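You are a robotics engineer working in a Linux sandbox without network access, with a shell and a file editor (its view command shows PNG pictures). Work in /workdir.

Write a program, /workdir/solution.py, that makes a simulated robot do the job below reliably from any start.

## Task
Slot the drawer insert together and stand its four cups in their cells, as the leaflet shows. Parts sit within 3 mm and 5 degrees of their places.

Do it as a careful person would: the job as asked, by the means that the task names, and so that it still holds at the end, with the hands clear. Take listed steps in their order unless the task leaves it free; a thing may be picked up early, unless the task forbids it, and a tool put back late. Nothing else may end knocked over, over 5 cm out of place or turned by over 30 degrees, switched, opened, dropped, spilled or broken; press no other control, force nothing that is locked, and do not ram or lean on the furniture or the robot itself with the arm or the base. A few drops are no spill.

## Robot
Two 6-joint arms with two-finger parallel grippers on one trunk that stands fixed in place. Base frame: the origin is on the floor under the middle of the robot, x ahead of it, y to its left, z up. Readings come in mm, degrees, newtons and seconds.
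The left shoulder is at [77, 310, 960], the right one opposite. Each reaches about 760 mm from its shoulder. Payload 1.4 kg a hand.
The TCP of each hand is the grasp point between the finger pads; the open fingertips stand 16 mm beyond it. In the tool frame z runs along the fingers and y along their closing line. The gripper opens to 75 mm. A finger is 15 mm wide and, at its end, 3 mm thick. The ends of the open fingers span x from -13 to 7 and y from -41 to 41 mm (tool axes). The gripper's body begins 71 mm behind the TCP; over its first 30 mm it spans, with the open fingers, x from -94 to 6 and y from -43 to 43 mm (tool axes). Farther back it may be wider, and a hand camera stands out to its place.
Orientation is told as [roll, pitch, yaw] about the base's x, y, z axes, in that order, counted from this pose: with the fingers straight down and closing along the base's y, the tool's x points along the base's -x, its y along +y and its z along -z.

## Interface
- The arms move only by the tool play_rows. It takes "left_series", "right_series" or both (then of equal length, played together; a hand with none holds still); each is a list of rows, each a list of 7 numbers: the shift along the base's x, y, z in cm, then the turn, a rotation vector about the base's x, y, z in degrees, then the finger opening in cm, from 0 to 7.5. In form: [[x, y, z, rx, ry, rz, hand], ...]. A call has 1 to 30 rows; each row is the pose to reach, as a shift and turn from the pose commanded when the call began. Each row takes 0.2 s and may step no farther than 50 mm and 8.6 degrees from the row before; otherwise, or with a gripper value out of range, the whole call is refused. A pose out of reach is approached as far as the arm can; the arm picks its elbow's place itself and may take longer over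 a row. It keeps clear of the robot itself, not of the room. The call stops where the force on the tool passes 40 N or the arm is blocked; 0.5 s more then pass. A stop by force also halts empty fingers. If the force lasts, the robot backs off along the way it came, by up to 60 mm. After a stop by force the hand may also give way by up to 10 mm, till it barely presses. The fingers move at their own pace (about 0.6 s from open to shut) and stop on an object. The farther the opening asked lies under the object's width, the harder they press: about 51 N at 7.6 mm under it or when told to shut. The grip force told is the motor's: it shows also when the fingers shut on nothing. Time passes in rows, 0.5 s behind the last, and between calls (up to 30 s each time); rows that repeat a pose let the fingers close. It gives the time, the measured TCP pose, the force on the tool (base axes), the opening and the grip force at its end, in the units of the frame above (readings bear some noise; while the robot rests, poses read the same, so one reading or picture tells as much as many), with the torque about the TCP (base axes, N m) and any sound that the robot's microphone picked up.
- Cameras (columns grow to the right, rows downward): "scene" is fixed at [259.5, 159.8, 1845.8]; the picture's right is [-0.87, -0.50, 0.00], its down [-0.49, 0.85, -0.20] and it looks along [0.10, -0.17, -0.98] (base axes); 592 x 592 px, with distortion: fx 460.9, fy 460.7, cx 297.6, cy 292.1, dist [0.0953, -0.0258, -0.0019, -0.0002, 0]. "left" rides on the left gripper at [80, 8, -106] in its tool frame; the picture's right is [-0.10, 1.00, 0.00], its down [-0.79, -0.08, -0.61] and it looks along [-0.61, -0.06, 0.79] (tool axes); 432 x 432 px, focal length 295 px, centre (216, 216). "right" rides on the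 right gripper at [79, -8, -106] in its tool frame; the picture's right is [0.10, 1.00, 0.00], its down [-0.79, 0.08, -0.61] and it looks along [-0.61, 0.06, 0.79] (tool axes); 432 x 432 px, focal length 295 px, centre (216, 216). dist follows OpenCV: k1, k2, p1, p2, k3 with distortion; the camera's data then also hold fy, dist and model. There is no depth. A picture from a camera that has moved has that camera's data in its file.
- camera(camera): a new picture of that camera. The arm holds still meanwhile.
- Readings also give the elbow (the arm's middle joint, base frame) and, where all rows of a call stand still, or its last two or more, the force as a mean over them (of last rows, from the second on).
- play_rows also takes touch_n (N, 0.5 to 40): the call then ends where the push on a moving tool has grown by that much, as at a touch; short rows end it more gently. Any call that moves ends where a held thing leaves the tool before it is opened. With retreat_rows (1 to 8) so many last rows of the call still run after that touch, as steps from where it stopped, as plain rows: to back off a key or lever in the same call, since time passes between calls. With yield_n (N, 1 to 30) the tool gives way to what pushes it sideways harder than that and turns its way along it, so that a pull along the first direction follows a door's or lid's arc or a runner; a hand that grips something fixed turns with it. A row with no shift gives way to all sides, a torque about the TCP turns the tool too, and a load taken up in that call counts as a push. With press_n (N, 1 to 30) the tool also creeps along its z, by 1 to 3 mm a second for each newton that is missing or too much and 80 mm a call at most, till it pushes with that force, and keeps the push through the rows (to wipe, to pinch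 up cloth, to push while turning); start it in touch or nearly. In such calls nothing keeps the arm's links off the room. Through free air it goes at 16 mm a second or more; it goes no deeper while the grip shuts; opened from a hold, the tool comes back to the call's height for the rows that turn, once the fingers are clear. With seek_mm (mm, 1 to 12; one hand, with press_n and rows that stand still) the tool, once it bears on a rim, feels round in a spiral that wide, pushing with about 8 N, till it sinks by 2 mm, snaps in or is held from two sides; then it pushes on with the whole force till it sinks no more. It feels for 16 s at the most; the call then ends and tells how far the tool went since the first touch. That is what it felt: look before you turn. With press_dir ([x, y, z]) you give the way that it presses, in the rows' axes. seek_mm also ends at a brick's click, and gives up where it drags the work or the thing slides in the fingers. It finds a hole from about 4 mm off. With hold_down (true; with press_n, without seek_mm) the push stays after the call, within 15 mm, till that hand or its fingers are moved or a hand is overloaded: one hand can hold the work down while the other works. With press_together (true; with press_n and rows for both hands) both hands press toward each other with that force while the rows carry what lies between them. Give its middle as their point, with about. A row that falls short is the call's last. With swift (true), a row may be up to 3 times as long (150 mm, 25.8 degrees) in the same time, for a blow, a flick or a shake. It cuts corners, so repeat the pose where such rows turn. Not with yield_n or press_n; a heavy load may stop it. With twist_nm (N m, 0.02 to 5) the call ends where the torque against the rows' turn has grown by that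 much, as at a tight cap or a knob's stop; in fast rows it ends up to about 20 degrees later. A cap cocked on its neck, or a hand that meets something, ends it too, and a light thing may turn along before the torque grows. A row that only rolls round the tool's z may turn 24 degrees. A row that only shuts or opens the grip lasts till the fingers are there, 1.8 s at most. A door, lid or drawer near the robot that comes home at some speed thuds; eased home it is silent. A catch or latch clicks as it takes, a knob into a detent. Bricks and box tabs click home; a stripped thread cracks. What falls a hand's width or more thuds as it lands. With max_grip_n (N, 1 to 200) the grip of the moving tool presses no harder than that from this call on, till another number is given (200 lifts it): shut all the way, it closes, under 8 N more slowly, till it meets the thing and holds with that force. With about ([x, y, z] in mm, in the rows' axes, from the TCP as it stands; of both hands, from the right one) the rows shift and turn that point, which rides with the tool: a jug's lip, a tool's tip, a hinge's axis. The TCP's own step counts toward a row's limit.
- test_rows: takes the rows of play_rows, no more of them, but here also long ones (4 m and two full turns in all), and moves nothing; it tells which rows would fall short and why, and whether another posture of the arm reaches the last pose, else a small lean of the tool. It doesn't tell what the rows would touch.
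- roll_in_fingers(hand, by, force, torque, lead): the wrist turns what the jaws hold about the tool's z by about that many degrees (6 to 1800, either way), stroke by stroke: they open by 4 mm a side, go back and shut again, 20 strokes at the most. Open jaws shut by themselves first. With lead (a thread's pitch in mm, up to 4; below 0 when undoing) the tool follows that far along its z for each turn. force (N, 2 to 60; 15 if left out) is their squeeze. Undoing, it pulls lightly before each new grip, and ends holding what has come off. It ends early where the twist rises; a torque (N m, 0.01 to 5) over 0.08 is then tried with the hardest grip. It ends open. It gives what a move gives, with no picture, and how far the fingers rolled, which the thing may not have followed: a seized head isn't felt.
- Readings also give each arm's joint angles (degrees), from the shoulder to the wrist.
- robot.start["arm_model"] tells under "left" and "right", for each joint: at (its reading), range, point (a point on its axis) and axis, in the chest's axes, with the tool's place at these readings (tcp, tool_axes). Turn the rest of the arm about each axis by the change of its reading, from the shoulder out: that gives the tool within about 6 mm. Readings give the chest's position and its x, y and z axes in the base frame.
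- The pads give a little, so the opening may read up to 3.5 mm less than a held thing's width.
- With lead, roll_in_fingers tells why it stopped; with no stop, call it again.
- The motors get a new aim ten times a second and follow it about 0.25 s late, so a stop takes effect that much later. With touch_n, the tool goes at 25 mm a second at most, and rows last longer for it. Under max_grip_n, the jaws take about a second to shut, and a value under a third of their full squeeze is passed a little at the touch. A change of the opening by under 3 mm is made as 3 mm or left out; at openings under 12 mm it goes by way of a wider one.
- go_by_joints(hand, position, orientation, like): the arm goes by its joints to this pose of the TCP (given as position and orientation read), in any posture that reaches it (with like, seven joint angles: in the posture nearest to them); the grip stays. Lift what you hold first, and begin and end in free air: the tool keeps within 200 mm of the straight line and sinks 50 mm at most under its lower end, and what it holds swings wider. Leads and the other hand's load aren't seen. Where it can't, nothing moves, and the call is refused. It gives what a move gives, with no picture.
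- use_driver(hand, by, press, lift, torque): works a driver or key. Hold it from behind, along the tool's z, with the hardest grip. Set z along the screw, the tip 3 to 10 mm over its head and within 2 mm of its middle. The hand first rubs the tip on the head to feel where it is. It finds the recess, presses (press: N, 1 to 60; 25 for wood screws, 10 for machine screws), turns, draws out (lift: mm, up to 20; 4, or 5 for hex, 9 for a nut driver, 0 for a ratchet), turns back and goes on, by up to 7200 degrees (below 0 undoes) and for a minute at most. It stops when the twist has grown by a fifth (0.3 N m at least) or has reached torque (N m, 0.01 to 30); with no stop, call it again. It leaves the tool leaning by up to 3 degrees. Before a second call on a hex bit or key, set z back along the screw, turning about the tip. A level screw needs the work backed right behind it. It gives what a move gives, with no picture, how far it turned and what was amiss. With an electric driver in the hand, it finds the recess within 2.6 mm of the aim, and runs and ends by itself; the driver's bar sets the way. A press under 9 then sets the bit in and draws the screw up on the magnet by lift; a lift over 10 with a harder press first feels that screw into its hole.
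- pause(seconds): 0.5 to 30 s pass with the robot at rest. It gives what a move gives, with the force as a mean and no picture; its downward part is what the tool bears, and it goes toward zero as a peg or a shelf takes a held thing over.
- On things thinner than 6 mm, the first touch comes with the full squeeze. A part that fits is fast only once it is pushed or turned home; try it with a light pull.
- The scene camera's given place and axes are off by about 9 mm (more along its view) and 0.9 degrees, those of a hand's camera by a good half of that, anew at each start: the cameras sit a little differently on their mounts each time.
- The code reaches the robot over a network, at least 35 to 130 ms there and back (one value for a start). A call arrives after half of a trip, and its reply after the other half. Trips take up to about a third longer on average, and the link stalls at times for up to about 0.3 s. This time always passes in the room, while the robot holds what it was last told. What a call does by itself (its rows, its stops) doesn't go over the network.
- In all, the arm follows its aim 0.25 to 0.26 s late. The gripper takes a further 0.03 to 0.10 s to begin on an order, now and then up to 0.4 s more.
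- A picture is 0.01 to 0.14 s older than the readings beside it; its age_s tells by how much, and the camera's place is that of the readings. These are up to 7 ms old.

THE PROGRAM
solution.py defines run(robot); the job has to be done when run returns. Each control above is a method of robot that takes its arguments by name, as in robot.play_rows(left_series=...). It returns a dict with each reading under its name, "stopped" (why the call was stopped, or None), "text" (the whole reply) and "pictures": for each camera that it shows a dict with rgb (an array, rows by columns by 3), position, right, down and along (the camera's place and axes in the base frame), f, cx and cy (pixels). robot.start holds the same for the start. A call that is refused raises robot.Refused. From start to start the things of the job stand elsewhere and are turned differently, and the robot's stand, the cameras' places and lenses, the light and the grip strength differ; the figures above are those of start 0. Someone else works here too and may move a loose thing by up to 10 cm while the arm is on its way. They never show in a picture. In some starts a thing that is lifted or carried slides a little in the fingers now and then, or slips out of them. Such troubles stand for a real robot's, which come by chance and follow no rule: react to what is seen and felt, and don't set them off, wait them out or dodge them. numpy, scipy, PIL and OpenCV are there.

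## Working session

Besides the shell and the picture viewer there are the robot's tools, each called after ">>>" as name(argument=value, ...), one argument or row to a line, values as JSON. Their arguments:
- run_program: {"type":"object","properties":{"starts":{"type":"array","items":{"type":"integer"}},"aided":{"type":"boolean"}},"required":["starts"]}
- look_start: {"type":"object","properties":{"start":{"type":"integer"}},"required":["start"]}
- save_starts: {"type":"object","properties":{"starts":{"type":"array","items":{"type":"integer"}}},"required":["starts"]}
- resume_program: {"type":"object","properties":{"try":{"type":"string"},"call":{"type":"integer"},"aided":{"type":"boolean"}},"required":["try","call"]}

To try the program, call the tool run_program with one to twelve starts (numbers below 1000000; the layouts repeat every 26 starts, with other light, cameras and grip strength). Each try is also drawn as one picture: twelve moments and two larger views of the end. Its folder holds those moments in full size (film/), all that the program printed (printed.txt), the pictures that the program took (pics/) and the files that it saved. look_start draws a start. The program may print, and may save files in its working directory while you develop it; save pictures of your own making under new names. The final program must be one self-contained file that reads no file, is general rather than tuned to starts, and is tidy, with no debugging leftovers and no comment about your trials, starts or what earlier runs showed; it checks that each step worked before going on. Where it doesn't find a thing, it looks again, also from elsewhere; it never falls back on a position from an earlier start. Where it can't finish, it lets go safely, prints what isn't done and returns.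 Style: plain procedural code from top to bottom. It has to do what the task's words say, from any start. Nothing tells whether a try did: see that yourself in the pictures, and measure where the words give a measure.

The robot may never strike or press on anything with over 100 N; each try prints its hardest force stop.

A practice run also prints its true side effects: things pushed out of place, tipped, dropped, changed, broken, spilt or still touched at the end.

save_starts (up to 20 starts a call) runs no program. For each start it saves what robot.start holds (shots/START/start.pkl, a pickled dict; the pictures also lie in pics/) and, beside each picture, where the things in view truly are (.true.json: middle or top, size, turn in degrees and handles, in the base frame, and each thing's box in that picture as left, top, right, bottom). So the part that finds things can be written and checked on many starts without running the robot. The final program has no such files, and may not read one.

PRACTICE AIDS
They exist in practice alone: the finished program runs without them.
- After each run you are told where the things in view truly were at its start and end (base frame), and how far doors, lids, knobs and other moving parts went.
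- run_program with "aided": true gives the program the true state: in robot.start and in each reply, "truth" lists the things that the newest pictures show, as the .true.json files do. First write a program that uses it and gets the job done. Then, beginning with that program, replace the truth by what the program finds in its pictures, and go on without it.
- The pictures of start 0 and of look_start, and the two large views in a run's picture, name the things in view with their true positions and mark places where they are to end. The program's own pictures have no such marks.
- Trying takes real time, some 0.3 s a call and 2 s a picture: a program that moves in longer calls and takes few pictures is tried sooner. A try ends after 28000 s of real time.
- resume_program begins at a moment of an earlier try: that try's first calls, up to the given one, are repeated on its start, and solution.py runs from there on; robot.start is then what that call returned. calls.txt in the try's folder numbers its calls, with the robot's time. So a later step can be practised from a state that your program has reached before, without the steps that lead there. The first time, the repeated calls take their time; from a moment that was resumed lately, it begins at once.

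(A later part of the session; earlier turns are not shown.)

```bash
cd /workdir; ls; ls src dev; wc -l src/*; cat src/e_motion.py
```

```text
dev
mont.py
pics
runs
shots
solution.py
src
start0
summ.py
dev:
V26.pkl
a1.py
a2.py
a3.py
bands.py
base.py
build.py
code_lift.txt
conv.py
creep.py
crop.py
e1.py
e2.py
ed.py
ev.py
ev2.py
evp.py
evs.py
falls.py
final_a.py
fr.py
ih.py
inh.py
jq.py
kin.py
lead.py
leaf.py
lg.py
lib.py
lint.py
m1.py
m2.py
m3.py
meet.py
mkresume.py
mt.py
ops.py
pk.py
post.py
replay.py
shadow.py
sl.py
sm.py
src_a
st.py
stops.py
stops2.py
t1.py
t2.py
t3.py
t4.py
t5.py
t6.py
tr.py
v1.py
views.py
vis0.py
x1.py
x2.py
x3.py
x4.py
x_drop.py
x_fall.py
x_first.py
x_gather.py
x_lean.py
x_slide.py
zl.py
zoom.py

src:
a_geom.py
b_shapes.py
c_state.py
d_vision.py
e_motion.py
f_find.py
g_hand.py
h_job.py
z_dev.py
  131 src/a_geom.py
  144 src/b_shapes.py
  188 src/c_state.py
  295 src/d_vision.py
  267 src/e_motion.py
  170 src/f_find.py
  306 src/g_hand.py
  364 src/h_job.py
   39 src/z_dev.py
 1904 total
# ---------------------------------------------------------------- moving

# How far each joint's command has to lead before the joint follows, going up and going down.
FRICTION = np.array([[0.4, 1.15, 0.75, 0.65, 0.65, 0.7], [0.4, 1.65, 0.9, 0.75, 0.7, 0.65]])


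def arms_met():
    return "other arm" in now["reply"]["text"]


def play(commands, **options):
    """Play lists of commanded poses, one list a hand. False if the robot stopped short."""
    length = max(len(poses) for poses in commands.values())
    tracks = {hand: [arms[hand]["command"]] for hand in commands}
    for k in range(length):
        steps = {hand: (tracks[hand][-1], poses[min(k, len(poses) - 1)]) for hand, poses in commands.items()}
        n = int(max(max(norm(difference(*s)[:3]) / 48, norm(difference(*s)[3:]) / 8.3) for s in steps.values())) + 1
        for hand, (a, b) in steps.items():
            tracks[hand] += [between(a, b, (i + 1) / n) for i in range(n)]
    for first in range(1, len(next(iter(tracks.values()))), 30):
        series = {}
        for hand, track in tracks.items():
            origin = arms[hand]["command"]
            series[hand + "_series"] = [[*map(float, (T[:3, 3] - origin[:3, 3]) / 10),
                                         *map(float, turn_vector(T[:3, :3] @ origin[:3, :3].T)),
                                         float(arms[hand]["opening"]) / 10] for T in track[first:first + 30]]
        reply = now["robot"].play_rows(**series, **options)
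        for hand, track in tracks.items():
            arms[hand]["command"] = track[first:first + 30][-1]
        take_readings(reply)
        if "left the tool" in (reply["stopped"] or ""):
            take_readings(now["robot"].pause(seconds=1.5))
        if arms_met():
            now["berth"] = min(now["berth"] + 8, 120)
        cut_short = reply["stopped"] or "out of reach" in reply["text"]
        if cut_short: note("STOPPED", reply["stopped"], [l for l in reply["text"].split("\n") if "reach" in l])  #DEV
        for hand in HANDS if reply["stopped"] else tracks if cut_short else ():
            arm = arms[hand]
            lead = np.clip(solve_joints(hand, arm["command"])[0] - arm["q"], -arm["band"][1], arm["band"][0])
            arm.update(command=chain(hand, arm["q"] + lead * (not reply["stopped"]))[2], adrift=True,
                       band=FRICTION + (arm["band"] - FRICTION).mean(0))
        check_holds()
        if cut_short:
            return False
    return True


def check_holds():
    for hand in HANDS:
        name = arms[hand]["holds"]
        if name and arms[hand]["gap"] < size_of(name)[1]:
            arms[hand].update(holds=None, lost=name)
            put(name, None, where(name), np.zeros(6))
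            things[name]["known"] = False
            raise Mishap(f"the {name} slipped out of the {hand} hand")


def follow(paths, free=True):
    """Move along lists of joint angles, leading each joint by its friction.

    In free air, what is left over at the end corrects the friction. After a stop the command itself is in doubt,
    and is corrected instead until all joints have made a long move.
    """
    commands, ends = {}, {}
    for hand, path in paths.items():
        arm = arms[hand]
        up, down = arm["band"]
        lead = np.clip(solve_joints(hand, arm["command"])[0] - arm["q"], -down, up)
        path = np.vstack([path, path[-1], path[-1]])
        turning_point, direction, commands[hand] = arm["q"], np.zeros(6), []
        for k, q in enumerate(path):
            step = path[min(k + 1, len(path) - 1)] - turning_point
            moves = (step * direction > 0) | (np.abs(step) > 0.07)
            direction = np.where(moves, np.sign(step), direction)
            turning_point = turning_point + moves * step
            lead = np.where(direction > 0, up, np.where(direction < 0, -down, lead))
            aim = np.where(direction != 0, q, arm["q"]) + lead
            commands[hand].append(chain(hand, aim)[2])
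        ends[hand] = (arm["q"], aim, direction)
    done = play(commands)
    for hand, (before, aim, direction) in ends.items() if done and free else ():
        arm = arms[hand]
        if arm["adrift"]:
            lead = np.where(direction > 0, arm["band"][0], -arm["band"][1])
            arm.update(command=chain(hand, np.where(direction != 0, arm["q"] + lead, aim))[2],
                       adrift=np.abs(arm["q"] - before).min() < 2)
            continue
        for j in np.flatnonzero(direction):
            band, way = arm["band"], int(direction[j] < 0)
            share = 0.3 if abs(arm["q"][j] - before[j]) > 10 else 0.6
            band[way, j] += share * (direction[j] * (aim[j] - arm["q"][j]) - band[way, j])
        if np.abs(arm["band"] - np.clip(arm["band"], 0.3 * FRICTION, 1.7 * FRICTION + 0.2)).max() > 0.15: note("   CLIP", hand, *(arm["band"] - FRICTION))  #DEV
        arm["band"] = np.clip(arm["band"], 0.3 * FRICTION, 1.7 * FRICTION + 0.2)
    return done


def within_range(q):
    return np.clip(q, JOINT_LOW - [0, 0, 4, 1, 1, 2], JOINT_HIGH + 1)


def eased(n):
    return (1 - np.cos(np.pi * np.arange(1, n + 1) / n)) / 2


def back_off(hand):
    play({hand: [pose([0, 40 * SIDE[hand], 15]) @ arms[hand]["command"]]})


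def slide(hand, *goals, pace=10, free=True):
    """Move the tool on straight lines through true poses, by about pace mm a row. An idle arm makes way for it."""
    for _ in range(3):
        path, start = [], where(hand)
        for goal in goals:
            d = difference(start, goal)
            sweep = np.abs(joints_for(hand, goal)[0] - joints_for(hand, start)[0]).max()
            n = int(max(norm(d[:3]) + 3 * norm(d[3:]), 5 * sweep) / pace) + 1
            path += [joints_for(hand, between(start, goal, share))[0] for share in eased(n)]
            start = goal
        if follow({hand: within_range(path)}, free) or not arms_met() or arms[OTHER[hand]]["holds"]:
            return
        back_off(OTHER[hand])


def settle(hand, goal, within=1.2, tries=4):
    """Close the last millimetres to a true pose."""
    for _ in range(tries):
        d = difference(where(hand), goal)
        if norm(d[:3]) < within and norm(d[3:]) < 0.35 * within:
            break
        slide(hand, goal, pace=6)


def set_opening(hand, opening, force=None):
    if opening != arms[hand]["opening"]:
        arms[hand]["opening"] = opening
        play({hand: [arms[hand]["command"]] * (8 if force else 5)}, **({"max_grip_n": force} if force else {}))


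# ---------------------------------------------------------------- keeping clear

TALLEST = 72   # nothing that the hands pass over stands higher
HAND_BALLS = np.array([[0, 0, 0, 25], [-12, 0, -38, 48], [-44, 0, -88, 66], [-44, 0, -160, 52],
                       [30, 0, -112, 30], [80, 0, -106, 34]])


def reachable(hand, T, stretch=502):
    q, reach = joints_for(hand, T)
    return reach < stretch and (q > JOINT_LOW).all() and (q < JOINT_HIGH).all()


def drawn_in(hand, T):
    """The pose, brought nearer to the shoulder if it is too far out."""
    inward = (shoulder_axis(hand) - T[:3, 3]) * [1, 1, 0]
    return pose(inward / norm(inward) * max(0, 1.1 * (joints_for(hand, T)[1] - 500))) @ T


def load_points(hand):
    """Points along the lower and upper side of what the hand holds, in the tool's axes."""
    name = arms[hand]["holds"]
    if not name:
        return np.zeros((0, 3))
    half, _, height = size_of(name)
    return carry(inv(where(hand)) @ where(name), [[x, 0, z] for x in np.linspace(-half, half, 7) for z in (0, height)])


def arm_balls(hand, T):
    """Balls that cover the arm and its load with the tool at T, each as middle and radius."""
    joints = chain(hand, solve_joints(hand, T)[0])[1]
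    links = [[*(a + share * (b - a)), 48] for a, b in zip(joints[1:3], joints[2:4]) for share in (0.25, 0.5, 0.75, 1)]
    load = carry(T, load_points(hand))
    return np.vstack([np.c_[carry(T, HAND_BALLS[:, :3]), HAND_BALLS[:, 3]], links, np.c_[load, np.full(len(load), 25)]])


def fine_balls(hand, T, gap):
    """Small balls along the fingers and the gripper's lower side, and one round the camera."""
    share = np.linspace(0, 1, 6)[:, None]
    finger = np.vstack([(1 - share) * [x, gap / 2 + 1, 15, 2] + share * [far, gap / 2 + 9, -62, 9]
                        for x, far in ((4, 6), (-6, -52))])
    body = [[x, y, -80, 18] for x in (-88, -44, 0) for y in (-40, 0, 40)]
    balls = np.vstack([finger, finger * [1, -1, 1, 1], body, [86, 8 * SIDE[hand], -117, 20]])
    return np.c_[carry(T, balls[:, :3]), balls[:, 3]]


def clearance(balls, others):
    return (norm(balls[:, None, :3] - others[:, :3], axis=2) - balls[:, 3:] - others[:, 3]).min()


def room(balls, ignore):
    """The least distance between some balls and the known things."""
    gaps = []
    for name, T in solids(now["x"]).items():
        if name not in ignore:
            boxes, points = things[name]["shape"]["boxes"], carry(inv(T), balls[:, :3])
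            outside = np.maximum(np.maximum(boxes[:, 0::2].min(0) - points, points - boxes[:, 1::2].max(0)), 0)
            gaps.append((norm(outside, axis=1) - balls[:, 3]).min())
    return min(gaps)


def rest_pose(hand):
    return tool_pose((280, 450 * SIDE[hand], TABLE_Z + 250), 0, 5)


def best_way(hand, start, T):
    """A path of joint angles to a true pose, over the things and past the other arm, and its margin."""
    end, others, load = joints_for(hand, T)[0], arm_balls(OTHER[hand], where(OTHER[hand])), load_points(hand)
    rows = int(max(norm(chain(hand, start)[2][:3, 3] - T[:3, 3]) / 28, np.abs(end - start).max() / 5)) + 3
    other_holds = bool(arms[OTHER[hand]]["holds"])
    ways = []
    for up, back in ((0, 0), (40, 0), (100, 0), (40, 90), (150, 90)):
        path, margins = [], []
        for share in [0, *eased(rows + (up + back) // 15)]:
            arch = np.sin(np.pi * share) ** 0.6 if 0 < share < 1 else 0
            bent = pose([-back * arch, 0, up * arch]) @ chain(hand, start + share * (end - start))[2]
            path.append(within_range(solve_joints(hand, bent)[0]))
            tool = true_tool(hand, path[-1], now["x"])
            balls = fine_balls(hand, tool, arms[hand]["gap"])
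            lowest = np.r_[balls[:, 2] - balls[:, 3], carry(tool, load)[:, 2]].min()
            apart = clearance(arm_balls(hand, tool), others) + 28 * other_holds
            margins.append([lowest - TABLE_Z - TALLEST - 15, apart - now["berth"]])
        excused = np.minimum(np.minimum(margins[0], np.multiply(margins[-1], [1, other_holds])) - 2, 0)
        ways.append(((margins - excused).min(), path[1:]))
        if ways[-1][0] >= 0:
            break
    return max(ways, key=lambda way: way[0])


def travel(hand, T):
    """Go through free air to a true pose; if the other arm is in the way, go round or park it."""
    mover = hand if arms[OTHER[hand]]["holds"] else OTHER[hand]
    for stopped_before in (False, True):
        margin, path = best_way(hand, arms[hand]["q"], T)
        if margin < 0 or stopped_before:
            note("   parks", mover, margin)  #DEV
            follow({mover: best_way(mover, arms[mover]["q"], rest_pose(mover))[1]})
            margin, path = best_way(hand, arms[hand]["q"], T)
        if margin > -20 and follow({hand: path}):
            return
        if arms_met():
            back_off(hand)
    raise Mishap(f"the {hand} arm's way is blocked")


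def view_pose(hand, target, yaw, slant, distance):
    """The tool's pose from which its camera sees the target, at that slant from the vertical, clear of the fingers."""
    sight = tool_pose((0, 0, 0), yaw, slant)[:3, 2]
    return tool_pose(target - distance * sight, yaw, slant - 24) @ pose([-80, -8 * SIDE[hand], 106])


def go_to_view(hand, points, yaw, slant, distance, busy=()):
    """Go to the pose nearest to the wished view that sees the points past the other arm's busy poses."""
    points = np.atleast_2d(points)
    others = np.vstack([arm_balls(OTHER[hand], T) for T in busy or [rest_pose(OTHER[hand])]])
    changes = [(a, b, c) for a in range(-75, 76, 15) for b in range(-30, 31, 10) for c in range(0, 241, 40)]
    for a, b, c in sorted(changes, key=lambda v: norm(np.divide(v, [30, 15, 70]) - now["variation"])):
        T = view_pose(hand, points.mean(0), yaw + a, slant + b, distance + c)
        if not 20 < slant + b < 72 or T[2, 3] < TABLE_Z + 125 or T[0, 3] < 200:
            continue
        if not reachable(hand, T, 495) or solve_joints(hand, T)[1] < 235:
            continue
        lens = carry(T, [80, 0, -106])
        sights = np.array([[*(lens + share * (p - lens)), 0] for p in points for share in np.arange(0.2, 0.7, 0.1)])
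        if clearance(arm_balls(hand, T), others) > now["berth"] and clearance(sights, others) > 0:
            note("   view", hand, yaw + a, slant + b, distance + c)  #DEV
            return travel(hand, T)
    raise Mishap("there is no place to look from")
```

```bash
cd /workdir; cat src/g_hand.py src/h_job.py
```

```text
# ---------------------------------------------------------------- taking hold and letting go

def carrier(name):
    """The thing that stands on the table and bears this one, or else the thing itself."""
    parent = things[name]["parent"]
    return name if parent is None or parent in HANDS else parent


def close_on(hand, name, grip, hover, opening, widths, force):
    """Come down on a thing under the hand camera's guidance and shut the fingers; grip is the tool's pose on it."""
    def above(height):
        return drawn_in(hand, raised(where(name) @ grip, height))

    set_opening(hand, 75)
    travel(hand, above(hover + 50))
    expected = where(name)
    look(hand, *dict.fromkeys([carrier(name), name]))
    slide(hand, above(hover))
    if name not in look(hand, *dict.fromkeys([carrier(name), name])):
        things[carrier(name)]["known"] = things[name]["parent"] in HANDS
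        raise Mishap(f"the {name} is not where it was")
    if norm(difference(expected, where(name))[:3]) > 25:
        raise Mishap(f"the {name} has moved")
    set_opening(hand, opening)
    settle(hand, above(hover))
    shut_on(hand, name, grip, widths, force)


def shut_on(hand, name, grip, widths, force):
    opening = arms[hand]["opening"]
    slide(hand, where(name) @ grip, pace=7)
    for within in (1.5, 3):
        settle(hand, where(name) @ grip, within, tries=3)
    miss = difference(where(name) @ grip, where(hand))
    if norm(miss[:3]) < 6:
        set_opening(hand, 0, force)
    note("   grip", name, miss, "gap", arms[hand]["gap"], now["reply"][hand + "_gripper_force"])  #DEV
    if not min(widths) - 4 < arms[hand]["gap"] < max(widths) + 2:
        let_go(hand, opening)
        raise Mishap(f"the {hand} hand missed the {name}")


def take(hand, name, grip, hover, opening, force):
    """Grip a part by its two faces, and note the grip and the place that it came from."""
    close_on(hand, name, grip, hover, opening, [2 * size_of(name)[1]], force)
    parent = things[name]["parent"]
    if parent != "frame":
        things[name]["grip"] = hand, raised(grip, 2), hover, opening, force
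    if parent not in (*HANDS, "frame"):
        things[name]["places"] = [(parent, inv(where(parent)) @ where(name))]
    count_as_held(hand, name)


def count_as_held(hand, name):
    """The pads have squared the part up between them."""
    held = inv(where(hand)) @ where(name)
    across = np.array([0, np.sign(held[1, 1]), 0])
    along = held[:3, 0] * [1, 0, 1] / norm(held[::2, 0])
    squared = pose(held[:3, 3] * [1, 0, 1], np.array([along, across, np.cross(along, across)]).T)
    put(name, hand, squared, [1.5, 0.4, 1.5, 0.5, 0.8, 0.5])
    arms[hand]["holds"] = name


def rise(hand, height):
    slide(hand, raised(where(hand), 30), drawn_in(hand, raised(where(hand), height)), pace=12, free=False)


def let_go(hand, opening):
    arms[hand]["holds"] = None
    set_opening(hand, opening)
    rise(hand, 85)
    set_opening(hand, 75)


def tool_for(hand, T):
    """The tool's pose that brings what the hand holds to T."""
    return T @ inv(where(arms[hand]["holds"])) @ where(hand)


# ---------------------------------------------------------------- moving the frame

def shift_frame(x):
    """Slide the frame over the table by its near wall, between the rack and the bar's holder."""
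    for _ in range(3):
        find_frame("left")
        goal = pose([x, clear_lane(x), TABLE_Z])
        hand = "left" if goal[1, 3] > 0 else "right"
        travel(OTHER[hand], rest_pose(OTHER[hand]))
        on_wall = tool_pose((WALL / 2 - FRAME_X, 30.25 * now["facing"], 44), -90 * SIDE[hand], 15)
        close_on(hand, "frame", on_wall, 46, 36, [WALL], 200)
        grip = inv(where("frame")) @ where(hand)
        slide(hand, goal @ grip, pace=6, free=False)
        settle(hand, goal @ grip, within=2, tries=1)
        reached = where(hand) @ inv(grip)
        set_on_table("frame", *reached[:2, 3], heading(reached), 4, 2)
        let_go(hand, 36)
        go_to_view(hand, carry(where("frame"), [-20, 0, 40]), -40 * SIDE[hand], 42, 380)
        things["frame"]["known"] = "frame" in look(hand, "frame")
        miss = difference(goal, where("frame"))
        note("   frame", miss)  #DEV
        if known("frame") and norm(miss[:2]) < 12 and abs(miss[5]) < 3:
            return
    raise Mishap("the frame does not slide to its place")


def clear_lane(x):
    """The y at which the frame, at that x, has the most room between the things beside it."""
    sides = np.array([[u, v, 8, 0] for u in np.linspace(-FRAME_X, FRAME_X, 31) for v in (-FRAME_Y, FRAME_Y)])
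    middle = (where("rack")[1, 3] - 82 + where("holder")[1, 3] + 14) / 2
    ignored = ["table", *with_load("frame")]
    return max(middle + np.arange(-12, 13, 2), key=lambda y: room(sides + [x, y, TABLE_Z, 0], ignored))


# ---------------------------------------------------------------- putting a part into the frame

def in_frame(x, y, z, yaw):
    """A pose that is told from the frame's FRONT, as the leaflet tells it."""
    return pose(r=[0, 0, 90 - 90 * now["facing"]]) @ pose([x, y, z], [0, 0, yaw])


def off_seat(name, seat):
    return difference(where("frame") @ seat, where(name))


def watch(name, hand):
    """Measure the held part against the frame with both cameras. Either may have slid a little."""
    sunk = name in CUPS and where(name)[2, 3] < TABLE_Z + FRAME_H - 6   # then too little of it shows
    allow_slide(name, *((0.3, 0.6) if sunk else (1, 25 / size_of(name)[0] + 0.6)))
    loosen("frame", [0.5, 0.5, 0, 0, 0, 0.15])
    seen = look(OTHER[hand], "frame", name) + look(hand, "frame", name)
    note("   in hand", now["x"][things[name]["slot"]])  #DEV
    return "frame" in seen and name in seen


def foot_corners(name, T):
    """The corners of a part's foot, as seen from a pose in the frame."""
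    half, thick, _ = size_of(name)
    return carry(inv(where("frame") @ T) @ where(name), corners([-half, half, -thick, thick, 0, 0]))


def too_high(name, T):
    return foot_corners(name, T)[:, 2].max()


def is_deep(name):
    """Whether a part is so far down in the frame that pulling it out might lift other things."""
    return (np.abs(foot_corners(name, np.eye(4))) < [FRAME_X, FRAME_Y, FRAME_H - 14]).all()


def work_down(hand, name, T):
    """Lower the held part to a pose in the frame, rocking it if it sticks. True if it gets there."""
    for shifts in ([(0, 0, 0)], [(2, 1, -4), (-2, -1, -4), (0, 0, -4)]):
        goals = [tool_for(hand, where("frame") @ T @ pose(shift)) for shift in shifts]
        slide(hand, *goals, pace=4 / len(goals), free=False)
        watch(name, hand)
        note("   step" if len(shifts) == 1 else "   ROCK", off_seat(name, T), "high %.1f" % too_high(name, T), "F", np.array(now["reply"][hand + "_ft_force"]))  #DEV
        if too_high(name, T) < 7.5:
            return True
    return False


def lower_in(hand, name, steps):
    """Line the held part up at the first of some poses in the frame and lower it through the others."""
    for attempt in range(5):
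        goal = tool_for(hand, where("frame") @ steps[0])
        slide(hand, goal)
        settle(hand, goal, tries=2)
        sure = watch(name, hand)
        miss = off_seat(name, steps[0])
        note("   hover", miss, sure)  #DEV
        if attempt and sure and norm(miss[:3]) < 2.5 and norm(miss[3:]) < 1.5:
            break
    return sure and norm(miss[:3]) < 5 and (all(work_down(hand, name, T) for T in steps[1:]) or is_deep(name))


def centre(hand, name, seat):
    """Hold a cup in the middle of its cell, just over the floor, and with the fingertips clear of the walls."""
    for _ in range(4):
        balls = fine_balls(hand, tool_for(hand, where("frame") @ seat), arms[hand]["gap"])
        goal = raised(seat, max(4, TABLE_Z + FRAME_H + 3 - (balls[:, 2] - balls[:, 3]).min()))
        settle(hand, tool_for(hand, where("frame") @ goal), within=1, tries=3)
        watch(name, hand)
        note("   centre", seat[:3, :3] @ off_seat(name, seat)[:3])  #DEV
        if norm(off_seat(name, seat)[:2]) < 1.1:
            return


def is_seated(name, seat, within):
    miss = off_seat(name, seat)
    return norm(miss[:2]) < within and too_high(name, seat) < within + 0.5 and norm(miss[3:]) < 4


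def sits_well(name, seat):
    """The more often a part has been set right, the less margin is asked for."""
    return is_seated(name, seat, 2 + 0.3 * things[name]["resets"])


def top_ends(name, T):
    half, _, height = size_of(name)
    return carry(T, [[-half, 0, height + 5], [half, 0, height + 5]])


def over_seat(hand, seat, height):
    """The tool's pose with the held part over its seat, at that height above the table."""
    return drawn_in(hand, tool_for(hand, raised(where("frame") @ seat, height - seat[2, 3])))


def bring_over(hand, name, seat):
    height = where(name)[2, 3] - TABLE_Z
    if height < 80:
        rise(hand, max(30, 90 - height))
    find_frame(OTHER[hand])
    travel(hand, over_seat(hand, seat, 100))


def post_watcher(hand, name, seat, askew):
    """Bring the other hand's camera to where it sees the held part and its seat. True if the frame is there."""
    watcher, half = OTHER[hand], size_of(name)[0]
    yaw = -SIDE[watcher] * (askew + (20 if abs(seat[1, 0]) > 0.5 else 75))
    busy = [over_seat(hand, seat, height) for height in (100, seat[2, 3])]
    go_to_view(watcher, top_ends(name, where("frame") @ seat), yaw, 50, 240 + half / 2, busy)
    allow_slide(name, 3, 100 / half + 1)
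    return "frame" in look(watcher, "frame", name) + look(hand, "frame", name)


def leave_in(hand, name, seat):
    drop = abs(too_high(name, seat))
    put(name, "frame", seat, [2.5, 2.5, 0.5, 0.3, 0.3, 1] if name in CUPS else [1, 1, 1.5 + drop / 2, 0.7, 0.5, 0.5])
    let_go(hand, 64 if name in CUPS else 22)


def release(hand, name, seat):
    """Set a part right in its seat, let go and measure it, if in doubt from more sides. True if it sits well."""
    if name in CUPS:
        centre(hand, name, seat)
        note("   tilt", off_seat(name, seat)[3:], "tool", (inv(where("frame")) @ where(hand))[:2, 1]); truth("held", name); arms[hand]["holds"] = None; set_opening(hand, 64); truth("open", name)  #DEV
    else:
        work_down(hand, name, raised(seat, -3))
    leave_in(hand, name, seat)
    if name in CUPS: truth("risen", name)  #DEV
    seen = False
    for viewer, yaw in ((OTHER[hand], None), (hand, 40), (OTHER[hand], 40)):
        if yaw:
            go_to_view(viewer, top_ends(name, where(name)), -yaw * SIDE[viewer], 35, 220 + size_of(name)[0])
        seen |= name in look(viewer, "frame", name)
        note("   SEAT" if yaw is None else "   AGAIN seat", name, seat[:3, :3] @ off_seat(name, seat)[:3], off_seat(name, seat)[3:], seen)  #DEV
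        if seen and sits_well(name, seat):
            return True
    things[name]["known"] = seen
    if not seen:
        raise Mishap(f"the {name} did not stay in its place")
    return False


def insert(hand, name, seat, steps):
    """Put a part into its seat by some poses on the way.

    If it catches at the top, begin anew. If it sits badly in the end, grip it again and set it right where it is.
    """
    thing = things[name]
    thing["places"][1:] = [("frame", seat)]
    for attempt in range(6):
        if not arms[hand]["holds"]:
            if sits_well(name, seat):
                return mark_done(name, seat)
            note("   AGAIN", name)  #DEV
            thing["resets"] += 1
            find_frame(hand)
            take(hand, name, *thing["grip"][1:])
        deep = is_deep(name)
        if not deep:
            bring_over(hand, name, seat)
        things["frame"]["known"] = post_watcher(hand, name, seat, 20 * (attempt % 2)) or deep
        if deep or known("frame") and lower_in(hand, name, [seat @ step for step in steps]):
            if release(hand, name, seat):
                return mark_done(name, seat)
        else: note("   NOT IN")  #DEV
    raise Mishap(f"the {name} does not go into its place")


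def mark_done(name, seat):
    put(name, "frame", seat, np.zeros(6))
    now["done"][name] = seat


def look_for(name):
    """Look for a lost part where it came from and where it was to go, the nearer place first."""
    find_frame("left")
    last = where(name)
    for parent, T in sorted(things[name]["places"], key=lambda place: norm((where(place[0]) @ place[1] - last)[:2, 3])):
        hand = "left" if parent == "rack" else things[name]["grip"][0]
        go_to_view(hand, top_ends(name, where(parent) @ T), -35 * SIDE[hand], 35, 240 + size_of(name)[0])
        put(name, parent, T, [10, 1, 0.5, 1.5, 0.3, 0.5] if parent else [8, 8, 0.1, 0.03, 0.03, 10])
        things[name]["known"] = name in look(hand, *dict.fromkeys([carrier(name), name]))
        note("   DROPPED", name, parent, known(name), difference(where(parent) @ T, where(name)))  #DEV
        if known(name):
            return


def find_dropped(hand):
    name, arms[hand]["lost"] = arms[hand]["lost"], None
    let_go(hand, arms[hand]["opening"])
    truth("dropped", name)  #DEV
    look_for(name)


# ---------------------------------------------------------------- dividers and bar

WORK_X = 435   # where both arms reach all of the frame
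BOARDS = {"short 1": (SHORT_GROOVES[0], 0, FLOOR, 90), "short 2": (SHORT_GROOVES[1], 0, FLOOR, 90),
          "long 1": (0, LONG_GROOVES[0], FLOOR, 0), "long 2": (0, LONG_GROOVES[1], FLOOR, 0),
          "long 3": (0, LONG_GROOVES[2], FLOOR, 0), "bar": (BAR_X, 0, 32, 90)}


def board_grip(hand, name, seat, choices):
    """The first grip, of some places along the board and leans, that leaves the arm bent over the seat."""
    grips = [tool_pose((x, 0, 31 if name == "bar" else 38), 0 if x < 0 else 180, lean) for x, lean in choices]
    return next((grip for grip in grips if reachable(hand, raised(where("frame") @ seat, 65) @ grip, 490)), grips[-1])


def slid_by(hand, name):
    """How far a board has dropped between the pads since it was gripped, and by what angle it has swung."""
    grip, held = things[name]["grip"][1], inv(where(name)) @ where(hand)
    return held[2, 3] - grip[2, 3], turn_vector(grip[:3, :3] @ held[:3, :3].T)[1]


def grip_anew(hand, name, grip):
    """Stand a board back where it came from, and shift the opened fingers along it to their grip."""
    parent, place = things[name]["places"][0]
    for height in (34, 16, 4):
        beyond_wrist = max(0, slid_by(hand, name)[1] - 30)
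        goal = tool_for(hand, where(parent) @ place @ pose([0, 0, height + beyond_wrist], [0, beyond_wrist, 0]))
        slide(hand, goal, pace=6, free=height > 12)
        if height > 12:
            settle(hand, goal, tries=2)
            allow_slide(name, 2, 1)
            seen = look(OTHER[hand], parent, name)
            note("   stand", seen, np.array(slid_by(hand, name)), difference(where(parent) @ place, where(name)))  #DEV
    arms[hand]["holds"] = None
    set_opening(hand, 20)
    put(name, parent, place, [4, 0.5, 0, 0, 0, 0])
    truth("stands", name)  #DEV
< truncated lines 343-347 >
...f lift_board(hand, name, grip, hover):
    """Take a board and lift it under the other hand's eye. If it slides far in the fingers, grip it anew."""
    take(hand, name, grip, hover, 22, 200)
    watcher = OTHER[hand]
    for _ in range(3):
        low, halfway = where(hand), top_ends(name, raised(where(name), 40))
        rise(hand, 110)
        go_to_view(watcher, halfway, -70 * SIDE[watcher], 55, 330, [low, where(hand)])
        allow_slide(name, 7, 4)
        seen = look(watcher, things[name]["places"][0][0], name)
        drop, swing = slid_by(hand, name)
        note("   LIFTED" if drop < 8 and abs(swing) < 9 else "   SLID", seen, drop, swing, "gap", arms[hand]["gap"]); truth("lifted", name)  #DEV
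        if drop < 8 and abs(swing) < 9:
            return
        grip_anew(hand, name, grip)


def hand_over(name, grip):
    """Pass a long divider from the left hand to the right one, which turns it end for end."""
    crosswise = pose([400, -15, TABLE_Z + 130], [0, 0, -90])
    travel("left", tool_for("left", crosswise))
    go_to_view("right", carry(where(name), [20, 0, 30]), 25, 55, 300, [where("left")])
    allow_slide(name, 3, 2)
    look("right", name)
    take("right", name, grip, 42, 28, 200)
    arms["left"]["holds"] = None
    set_opening("left", 28)
    slide("left", pose([0, 40, 60]) @ where("left"))
    set_opening("left", 75)


def board_steps(name, seat, first):
    """One end goes in first and is set against the frame; then the other end comes down."""
    entry, slope = FRAME_H - seat[2, 3], size_of(name)[0] * np.radians(3)
    steps = [(-1.3, entry + 6 + slope, 3), (-1.3, entry - 7 + slope, 3), (3, entry - 10 + slope, 3), (2, entry - 10, 0)]
    steps += [(0, lift, 0) for lift in (entry / 2 + 3, entry / 2 - 9) if lift < entry - 12]
    return [pose([first * shift, 0, lift], [0, first * tilt, 0]) for shift, lift, tilt in steps]


def fit_board(name):
    if not things[name]["known"]:
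        look_for(name)
    if not things[name]["known"]:
        raise Mishap(f"cannot find the {name}")
    lengthwise = name.startswith("long")
    turned = lengthwise and now["facing"] < 0
    hand = "right" if turned or name == "bar" else "left"
    seat = in_frame(*BOARDS[name])
    if not lengthwise:
        seat = pose(seat[:3, 3], [0, 0, -90 * SIDE[hand]])
    if things[name]["parent"] == "holder":
        find_holder()
        lift_board("right", name, board_grip("right", name, seat, [(-30, 20), (-30, 28), (-88, 28)]), 62)
    elif things[name]["parent"] == "rack":
        find_rack()
        choices = [(-83, 28)] if turned else [(-35, 28), (-88, 28), (-88, 35)]
        lift_board("left", name, board_grip("left", name, seat, choices), 42)
    if turned and arms["left"]["holds"]:
        hand_over(name, board_grip("right", name, seat, [(46.5, 28), (108, 28)]))
    insert(hand, name, seat, board_steps(name, seat, -1 if lengthwise and not turned else 1))


# ---------------------------------------------------------------- cups

CELLS = [("teal", 109.5, 90.75), ("white", 109.5, -30.25), ("white", 46.5, 30.25), ("teal", 46.5, -90.75)]
LEANS = np.arange(10, 61, 5)
CUP_FORCE = 45


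def cup_grip(lean):
    """The fingertips reach less far down the cup than it stands out of its cell."""
    sin, cos = np.sin(np.radians(lean)), np.cos(np.radians(lean))
    return tool_pose((-20 * sin, 0, CUP_H - 13.5 + 17 * cos + 5 * sin), 0, lean)


def cup_steps(hand, T):
    """The corner towards the arm dips into the cell at T and is set against its walls; then the cup is righted."""
    side = np.sign(carry(inv(T), shoulder_axis(hand))[1])
    corner = np.array([-CUP_FOOT, side * CUP_FOOT, 0])
    steps = [(3, 57, 7), (3, 45, 7), (-2.5, 45, 7), (-2, 37, 0), (0, 16, 0)]
    return [pose(corner + [shift, -side * shift, lift], [-side * tilt, -tilt, 0]) @ pose(-corner)
            for shift, lift, tilt in steps]


def grip_costs(hand, name, T, in_cell=False):
    """How awkward it is to hold the cup at T, for each of its sides and each lean of the hand."""
    costs = np.full((4, len(LEANS)), np.inf)
    outward = T[:2, 3] - shoulder_axis(hand)[:2]
    for side in range(4):
        askew = abs(wrap(heading(T) + 90 * side - np.degrees(np.arctan2(outward[1], outward[0]))))
        cup = T @ pose(r=[0, 0, 90 * side])
        poses = [raised(cup, 8), cup @ cup_steps(hand, cup)[0], raised(cup, 39)] if in_cell else [cup]
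        for k, lean in enumerate(LEANS if askew < 95 else ()):
            tools = [place @ cup_grip(lean) for place in poses]
            if all(reachable(hand, tool, 510) for tool in tools):
                stretch, space = joints_for(hand, tools[-1])[1], room(fine_balls(hand, tools[0], 72), [name])
                if space > 2:
                    costs[side, k] = (((lean - 22) / 20) ** 2 + (askew / 70) ** 2 + (max(0, stretch - 470) / 18) ** 2
                                      + (max(0, 14 - space) / 6) ** 2)
    return costs


def best_carry(starts, ends):
    """The least awkward way between two tables of costs: cost, hand, side at the start, side at the end, lean."""
    options = []
    for hand in starts:
        total = starts[hand][:, None] + ends[hand][None]
        first, last, k = np.unravel_index(total.argmin(), total.shape)
        options.append((total.min(), hand, first, last, LEANS[k]))
    return min(options)


def free_spots(name):
    """Places on the table, right of the frame, where a part can be stood meanwhile; the roomiest first."""
    half, thick, _ = size_of(name)
    y = where("frame")[1, 3]
    line = [[x, 0, 10] for x in np.linspace(thick - half, half - thick, 9)]
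    spots = [pose([u, v, TABLE_Z], [0, 0, yaw])
             for u in range(380, 601, 44) for v in y - np.arange(215, 316, 33) for yaw in (0, 30, 60)]
    spaces = [room(np.c_[carry(spot, line), np.full(9, 1.4 * thick)], [name, "table"]) for spot in spots]
    return [spots[k] for k in np.argsort(np.negative(spaces), kind="stable")
            if spaces[k] > 20 and carry(spots[k], line)[:, 0].min() > TABLE_EDGE + 30]


def plan_carry(name, seat):
    """How to carry the cup straight to its seat, or else to a spot from which it can be; then also that spot."""
    here = {hand: grip_costs(hand, name, where(name)) for hand in HANDS}
    if min(costs.min() for costs in here.values()) > 7.5:
        return None
    there = {hand: grip_costs(hand, name, where("frame") @ seat, True) for hand in HANDS}
    plans = [(*best_carry(here, there), None)]
    for spot in free_spots(name):
        if min(plans, key=lambda plan: plan[0])[0] < 7:
            break
        between_stop = {hand: grip_costs(hand, name, spot) for hand in HANDS}
        first, second = best_carry(here, between_stop), best_carry(between_stop, there)
        plans.append((0.4 * first[0] + second[0] + 2, *first[1:], spot))
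    plan = min(plans, key=lambda plan: plan[0])
    note("   plan", len(plans), "%.1f" % plans[0][0], "%.1f" % plan[0], *plan[1:5], None if plan[5] is None else plan[5][:2, 3])  #DEV
    return plan[1:] if plan[0] < np.inf else None


def plan_drag(hand, name):
    """A pinch on the cup's near corners, which may be somewhat askew to its sides, and a shift towards the arm."""
    inward = (shoulder_axis(hand) - where(name)[:3, 3]) * [1, 1, 0]
    options = []
    choices = range(-30, 31, 10), (20, 15, 11, 8, 5), (46, 54, 62, 69), (0, -30, 30), (100, 60)
    for twist, overlap, lean, way, length in product(*choices):
        cost = (12 / overlap) ** 2 + (twist / 22) ** 2 + (lean / 67) ** 4 + abs(way) / 60 + 60 / length
        options.append((cost, twist, overlap, lean, pose(turn([0, 0, way]) @ inward * length / norm(inward))))
    for cost, twist, overlap, lean, shift in sorted(options, key=lambda option: option[0]):
        corner = np.sqrt(2) * (CUP_RIM - CUP_ROUND) * np.sin(np.radians(abs(twist) - 45))
        grip = cup_grip(lean)
        grip[:2, 3] = corner + overlap - 18, 2 * np.sign(twist)
        for side in range(4):
            turned = pose(r=[0, 0, 90 * side + twist]) @ grip
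            tool = where(name) @ turned
            if tool[:3, 2] @ inward < 0 and reachable(hand, tool, 508):
                balls = [fine_balls(hand, between(tool, shift @ tool, share), 75) for share in (0, 0.3, 0.6, 1)]
                if room(np.vstack([*balls, [*carry(shift @ where(name), [0, 0, 45]), 40]]), [name]) > 2:
                    note("   drag", "%.1f" % cost, twist, overlap, lean, shift[:2, 3])  #DEV
                    return turned, shift
    raise Mishap(f"the {name} is out of reach")


def draw_near(hand, name):
    grip, shift = plan_drag(hand, name)
    close_on(hand, name, grip, 30, 75, [49, 64], 15)
    start, moved = where(hand), shift @ where(name)
    slide(hand, raised(shift @ start, 2), shift @ start, pace=5, free=False)
    set_on_table(name, *moved[:2, 3], heading(moved), 8, 12)
    let_go(hand, 75)


def set_down(hand, name, spot):
    travel(hand, drawn_in(hand, tool_for(hand, raised(spot, 100))))
    slide(hand, tool_for(hand, raised(spot, 16)))
    settle(hand, tool_for(hand, raised(spot, 16)), within=2, tries=1)
    slide(hand, tool_for(hand, raised(spot, -3)), pace=3, free=False)
    set_on_table(name, *where(name)[:2, 3], heading(where(name)), 3, 3)
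    let_go(hand, 2 * size_of(name)[1] + 20)


def set_aside(hand):
    """Leave what the hand holds in the frame if it is in it; else stand it on a free spot, or where it came from."""
    name = arms[hand]["holds"]
    if is_deep(name):
        return leave_in(hand, name, things[name]["places"][1][1])
    rise(hand, 40)
    sides = [spot @ pose(r=[0, 0, yaw]) for spot in free_spots(name) for yaw in range(0, 360, 90 if name in CUPS else 180)]
    for T in sides:
        if reachable(hand, tool_for(hand, T)) and room(fine_balls(hand, tool_for(hand, T), 72), [name]) > 5:
            return set_down(hand, name, T)
    parent, T = things[name]["places"][0]
    set_down(hand, name, where(parent) @ T)


def empty_hands():
    for hand in HANDS:
        if arms[hand]["holds"]:
            set_aside(hand)


def look_at_cup(name):
    """Measure a cup and its neighbours from close by."""
    middle = carry(where(name), [0, 0, CUP_H / 2])
    outward = middle - shoulder_axis("right")
    go_to_view("right", middle, np.degrees(np.arctan2(outward[1], outward[0])), 35, 250)
    view = snap("right")
    loose = [cup for cup in CUPS if cup not in now["done"] and norm(where(cup)[:2, 3] - middle[:2]) < 150]
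    for cup in loose:
        loosen(cup, [4, 4, 0, 0, 0, 6])
    if name not in observe(view, loose):
        things[name]["known"] = False
        spot_cups(view)
        raise Mishap(f"the {name} is not where it was")


def stand_cup(number):
    """Stand the nearest of the loose cups in the farthest free cell of its colour, so that that many are in."""
    for _ in range(5):
        if sum(cup in now["done"] for cup in CUPS) >= number:
            return
        empty_hands()
        for cup in with_load("frame"):
            if cup in CUPS and cup not in now["done"]:
                hand, seat = things[cup]["grip"][0], things[cup]["places"][1][1]
                return insert(hand, cup, seat, cup_steps(hand, where("frame") @ seat))
        find_cups()
        loose = [cup for cup in CUPS if cup not in now["done"]]
        name = min(loose, key=lambda cup: norm(where(cup)[:3, 3] - shoulder_axis("right")))
        seats = [in_frame(x, y, FLOOR, 0) for colour, x, y in CELLS if name.startswith(colour)]
        seat = max((seat for seat in seats if all(norm(seat[:3, 3] - taken[:3, 3]) > 1 for taken in now["done"].values())),
                   key=lambda seat: seat[0, 3] + seat[1, 3])
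        note("=====", name, where(name)[:2, 3], seat[:2, 3])  #DEV
        look_at_cup(name)
        plan = plan_carry(name, seat)
        if plan is None:
            draw_near("right", name)
            continue
        hand, first, last, lean, spot = plan
        set_on_table(name, *where(name)[:2, 3], heading(where(name)) + 90 * first, 3, 3)
        take(hand, name, cup_grip(lean), 45, 72, CUP_FORCE)
        rise(hand, 105)
        look(hand, name)
        quarter = pose(r=[0, 0, 90 * last])
        if spot is None:
            return insert(hand, name, seat @ quarter, cup_steps(hand, where("frame") @ seat @ quarter))
        set_down(hand, name, spot @ quarter)
    raise Mishap(f"the {name} cannot be brought to its cell")


# ---------------------------------------------------------------- the job

def survey():
    for hand in HANDS:
        fit = match(snap(hand), [hand + " fingers"])
        if fit and fit["share"] > 0.55:
            accept(fit)
    spot_frame(snap("scene"))


def persist(step, *arguments):
    """Do a step, beginning it again after each mishap. False if it fails for good."""
    for attempt in range(5):
        now["variation"] = now["random"].normal(size=3) * 0.2 * attempt
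        note("=====", step.__name__, *arguments)  #DEV
        try:
            for hand in HANDS:
                if arms[hand]["lost"]:
                    find_dropped(hand)
            step(*arguments)
            return True
        except (Mishap, now["robot"].Refused) as mishap:
            note("MISHAP", mishap)  #DEV
            reason = mishap
    print(f"Gave up: {reason}.")
    return False


def find_parts():
    find_frame("left")
    find_front()
    find_rack()
    find_holder()
    find_cups()


def inspect():
    """Look the insert over from both sides, and strike off the parts that do not sit in their places."""
    find_frame("left")
    for name, seat in now["done"].items():
        put(name, "frame", seat, [2, 2, 0.5, 0.3, 0.3, 1] if name in CUPS else [0.7, 0.3, 1, 0.3, 0.3, 0.1])
    seen = []
    for hand in HANDS:
        go_to_view(hand, carry(where("frame"), [0, 0, FRAME_H]), -40 * SIDE[hand], 35, 340)
        seen += look(hand, "frame", *now["done"])
    for name, seat in now["done"].items(): note("END", name, seat[:2, 3], seat[:3, :3] @ off_seat(name, seat)[:3], seen.count(name))  #DEV
    now["done"] = {name: seat for name, seat in now["done"].items() if name in seen and is_seated(name, seat, 3)}


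def assemble():
    """Draw the frame near and put the parts in, in the leaflet's order, for as long as each step works."""
    boards = [(fit_board, name) for name in BOARDS]
    cups = [(stand_cup, number + 1) for number in range(len(CUPS))]
    for step, argument in [(shift_frame, WORK_X), *boards, *cups]:
        if not persist(step, argument):
            return


def run(robot):
    begin(robot)
    survey()
    if persist(find_parts):
        home = where("frame")[0, 3] - 15
        assemble()
        if persist(empty_hands):
            truth("before push", None)  #DEV
            persist(shift_frame, home)
            persist(inspect)
    persist(park)
    truth("end", None)  #DEV
    missing = [name for name in (*BOARDS, *CUPS) if name not in now["done"]]
    print(f"Not in place: {', '.join(missing)}." if missing else "All dividers, the bar and the cups are in their places.")
```

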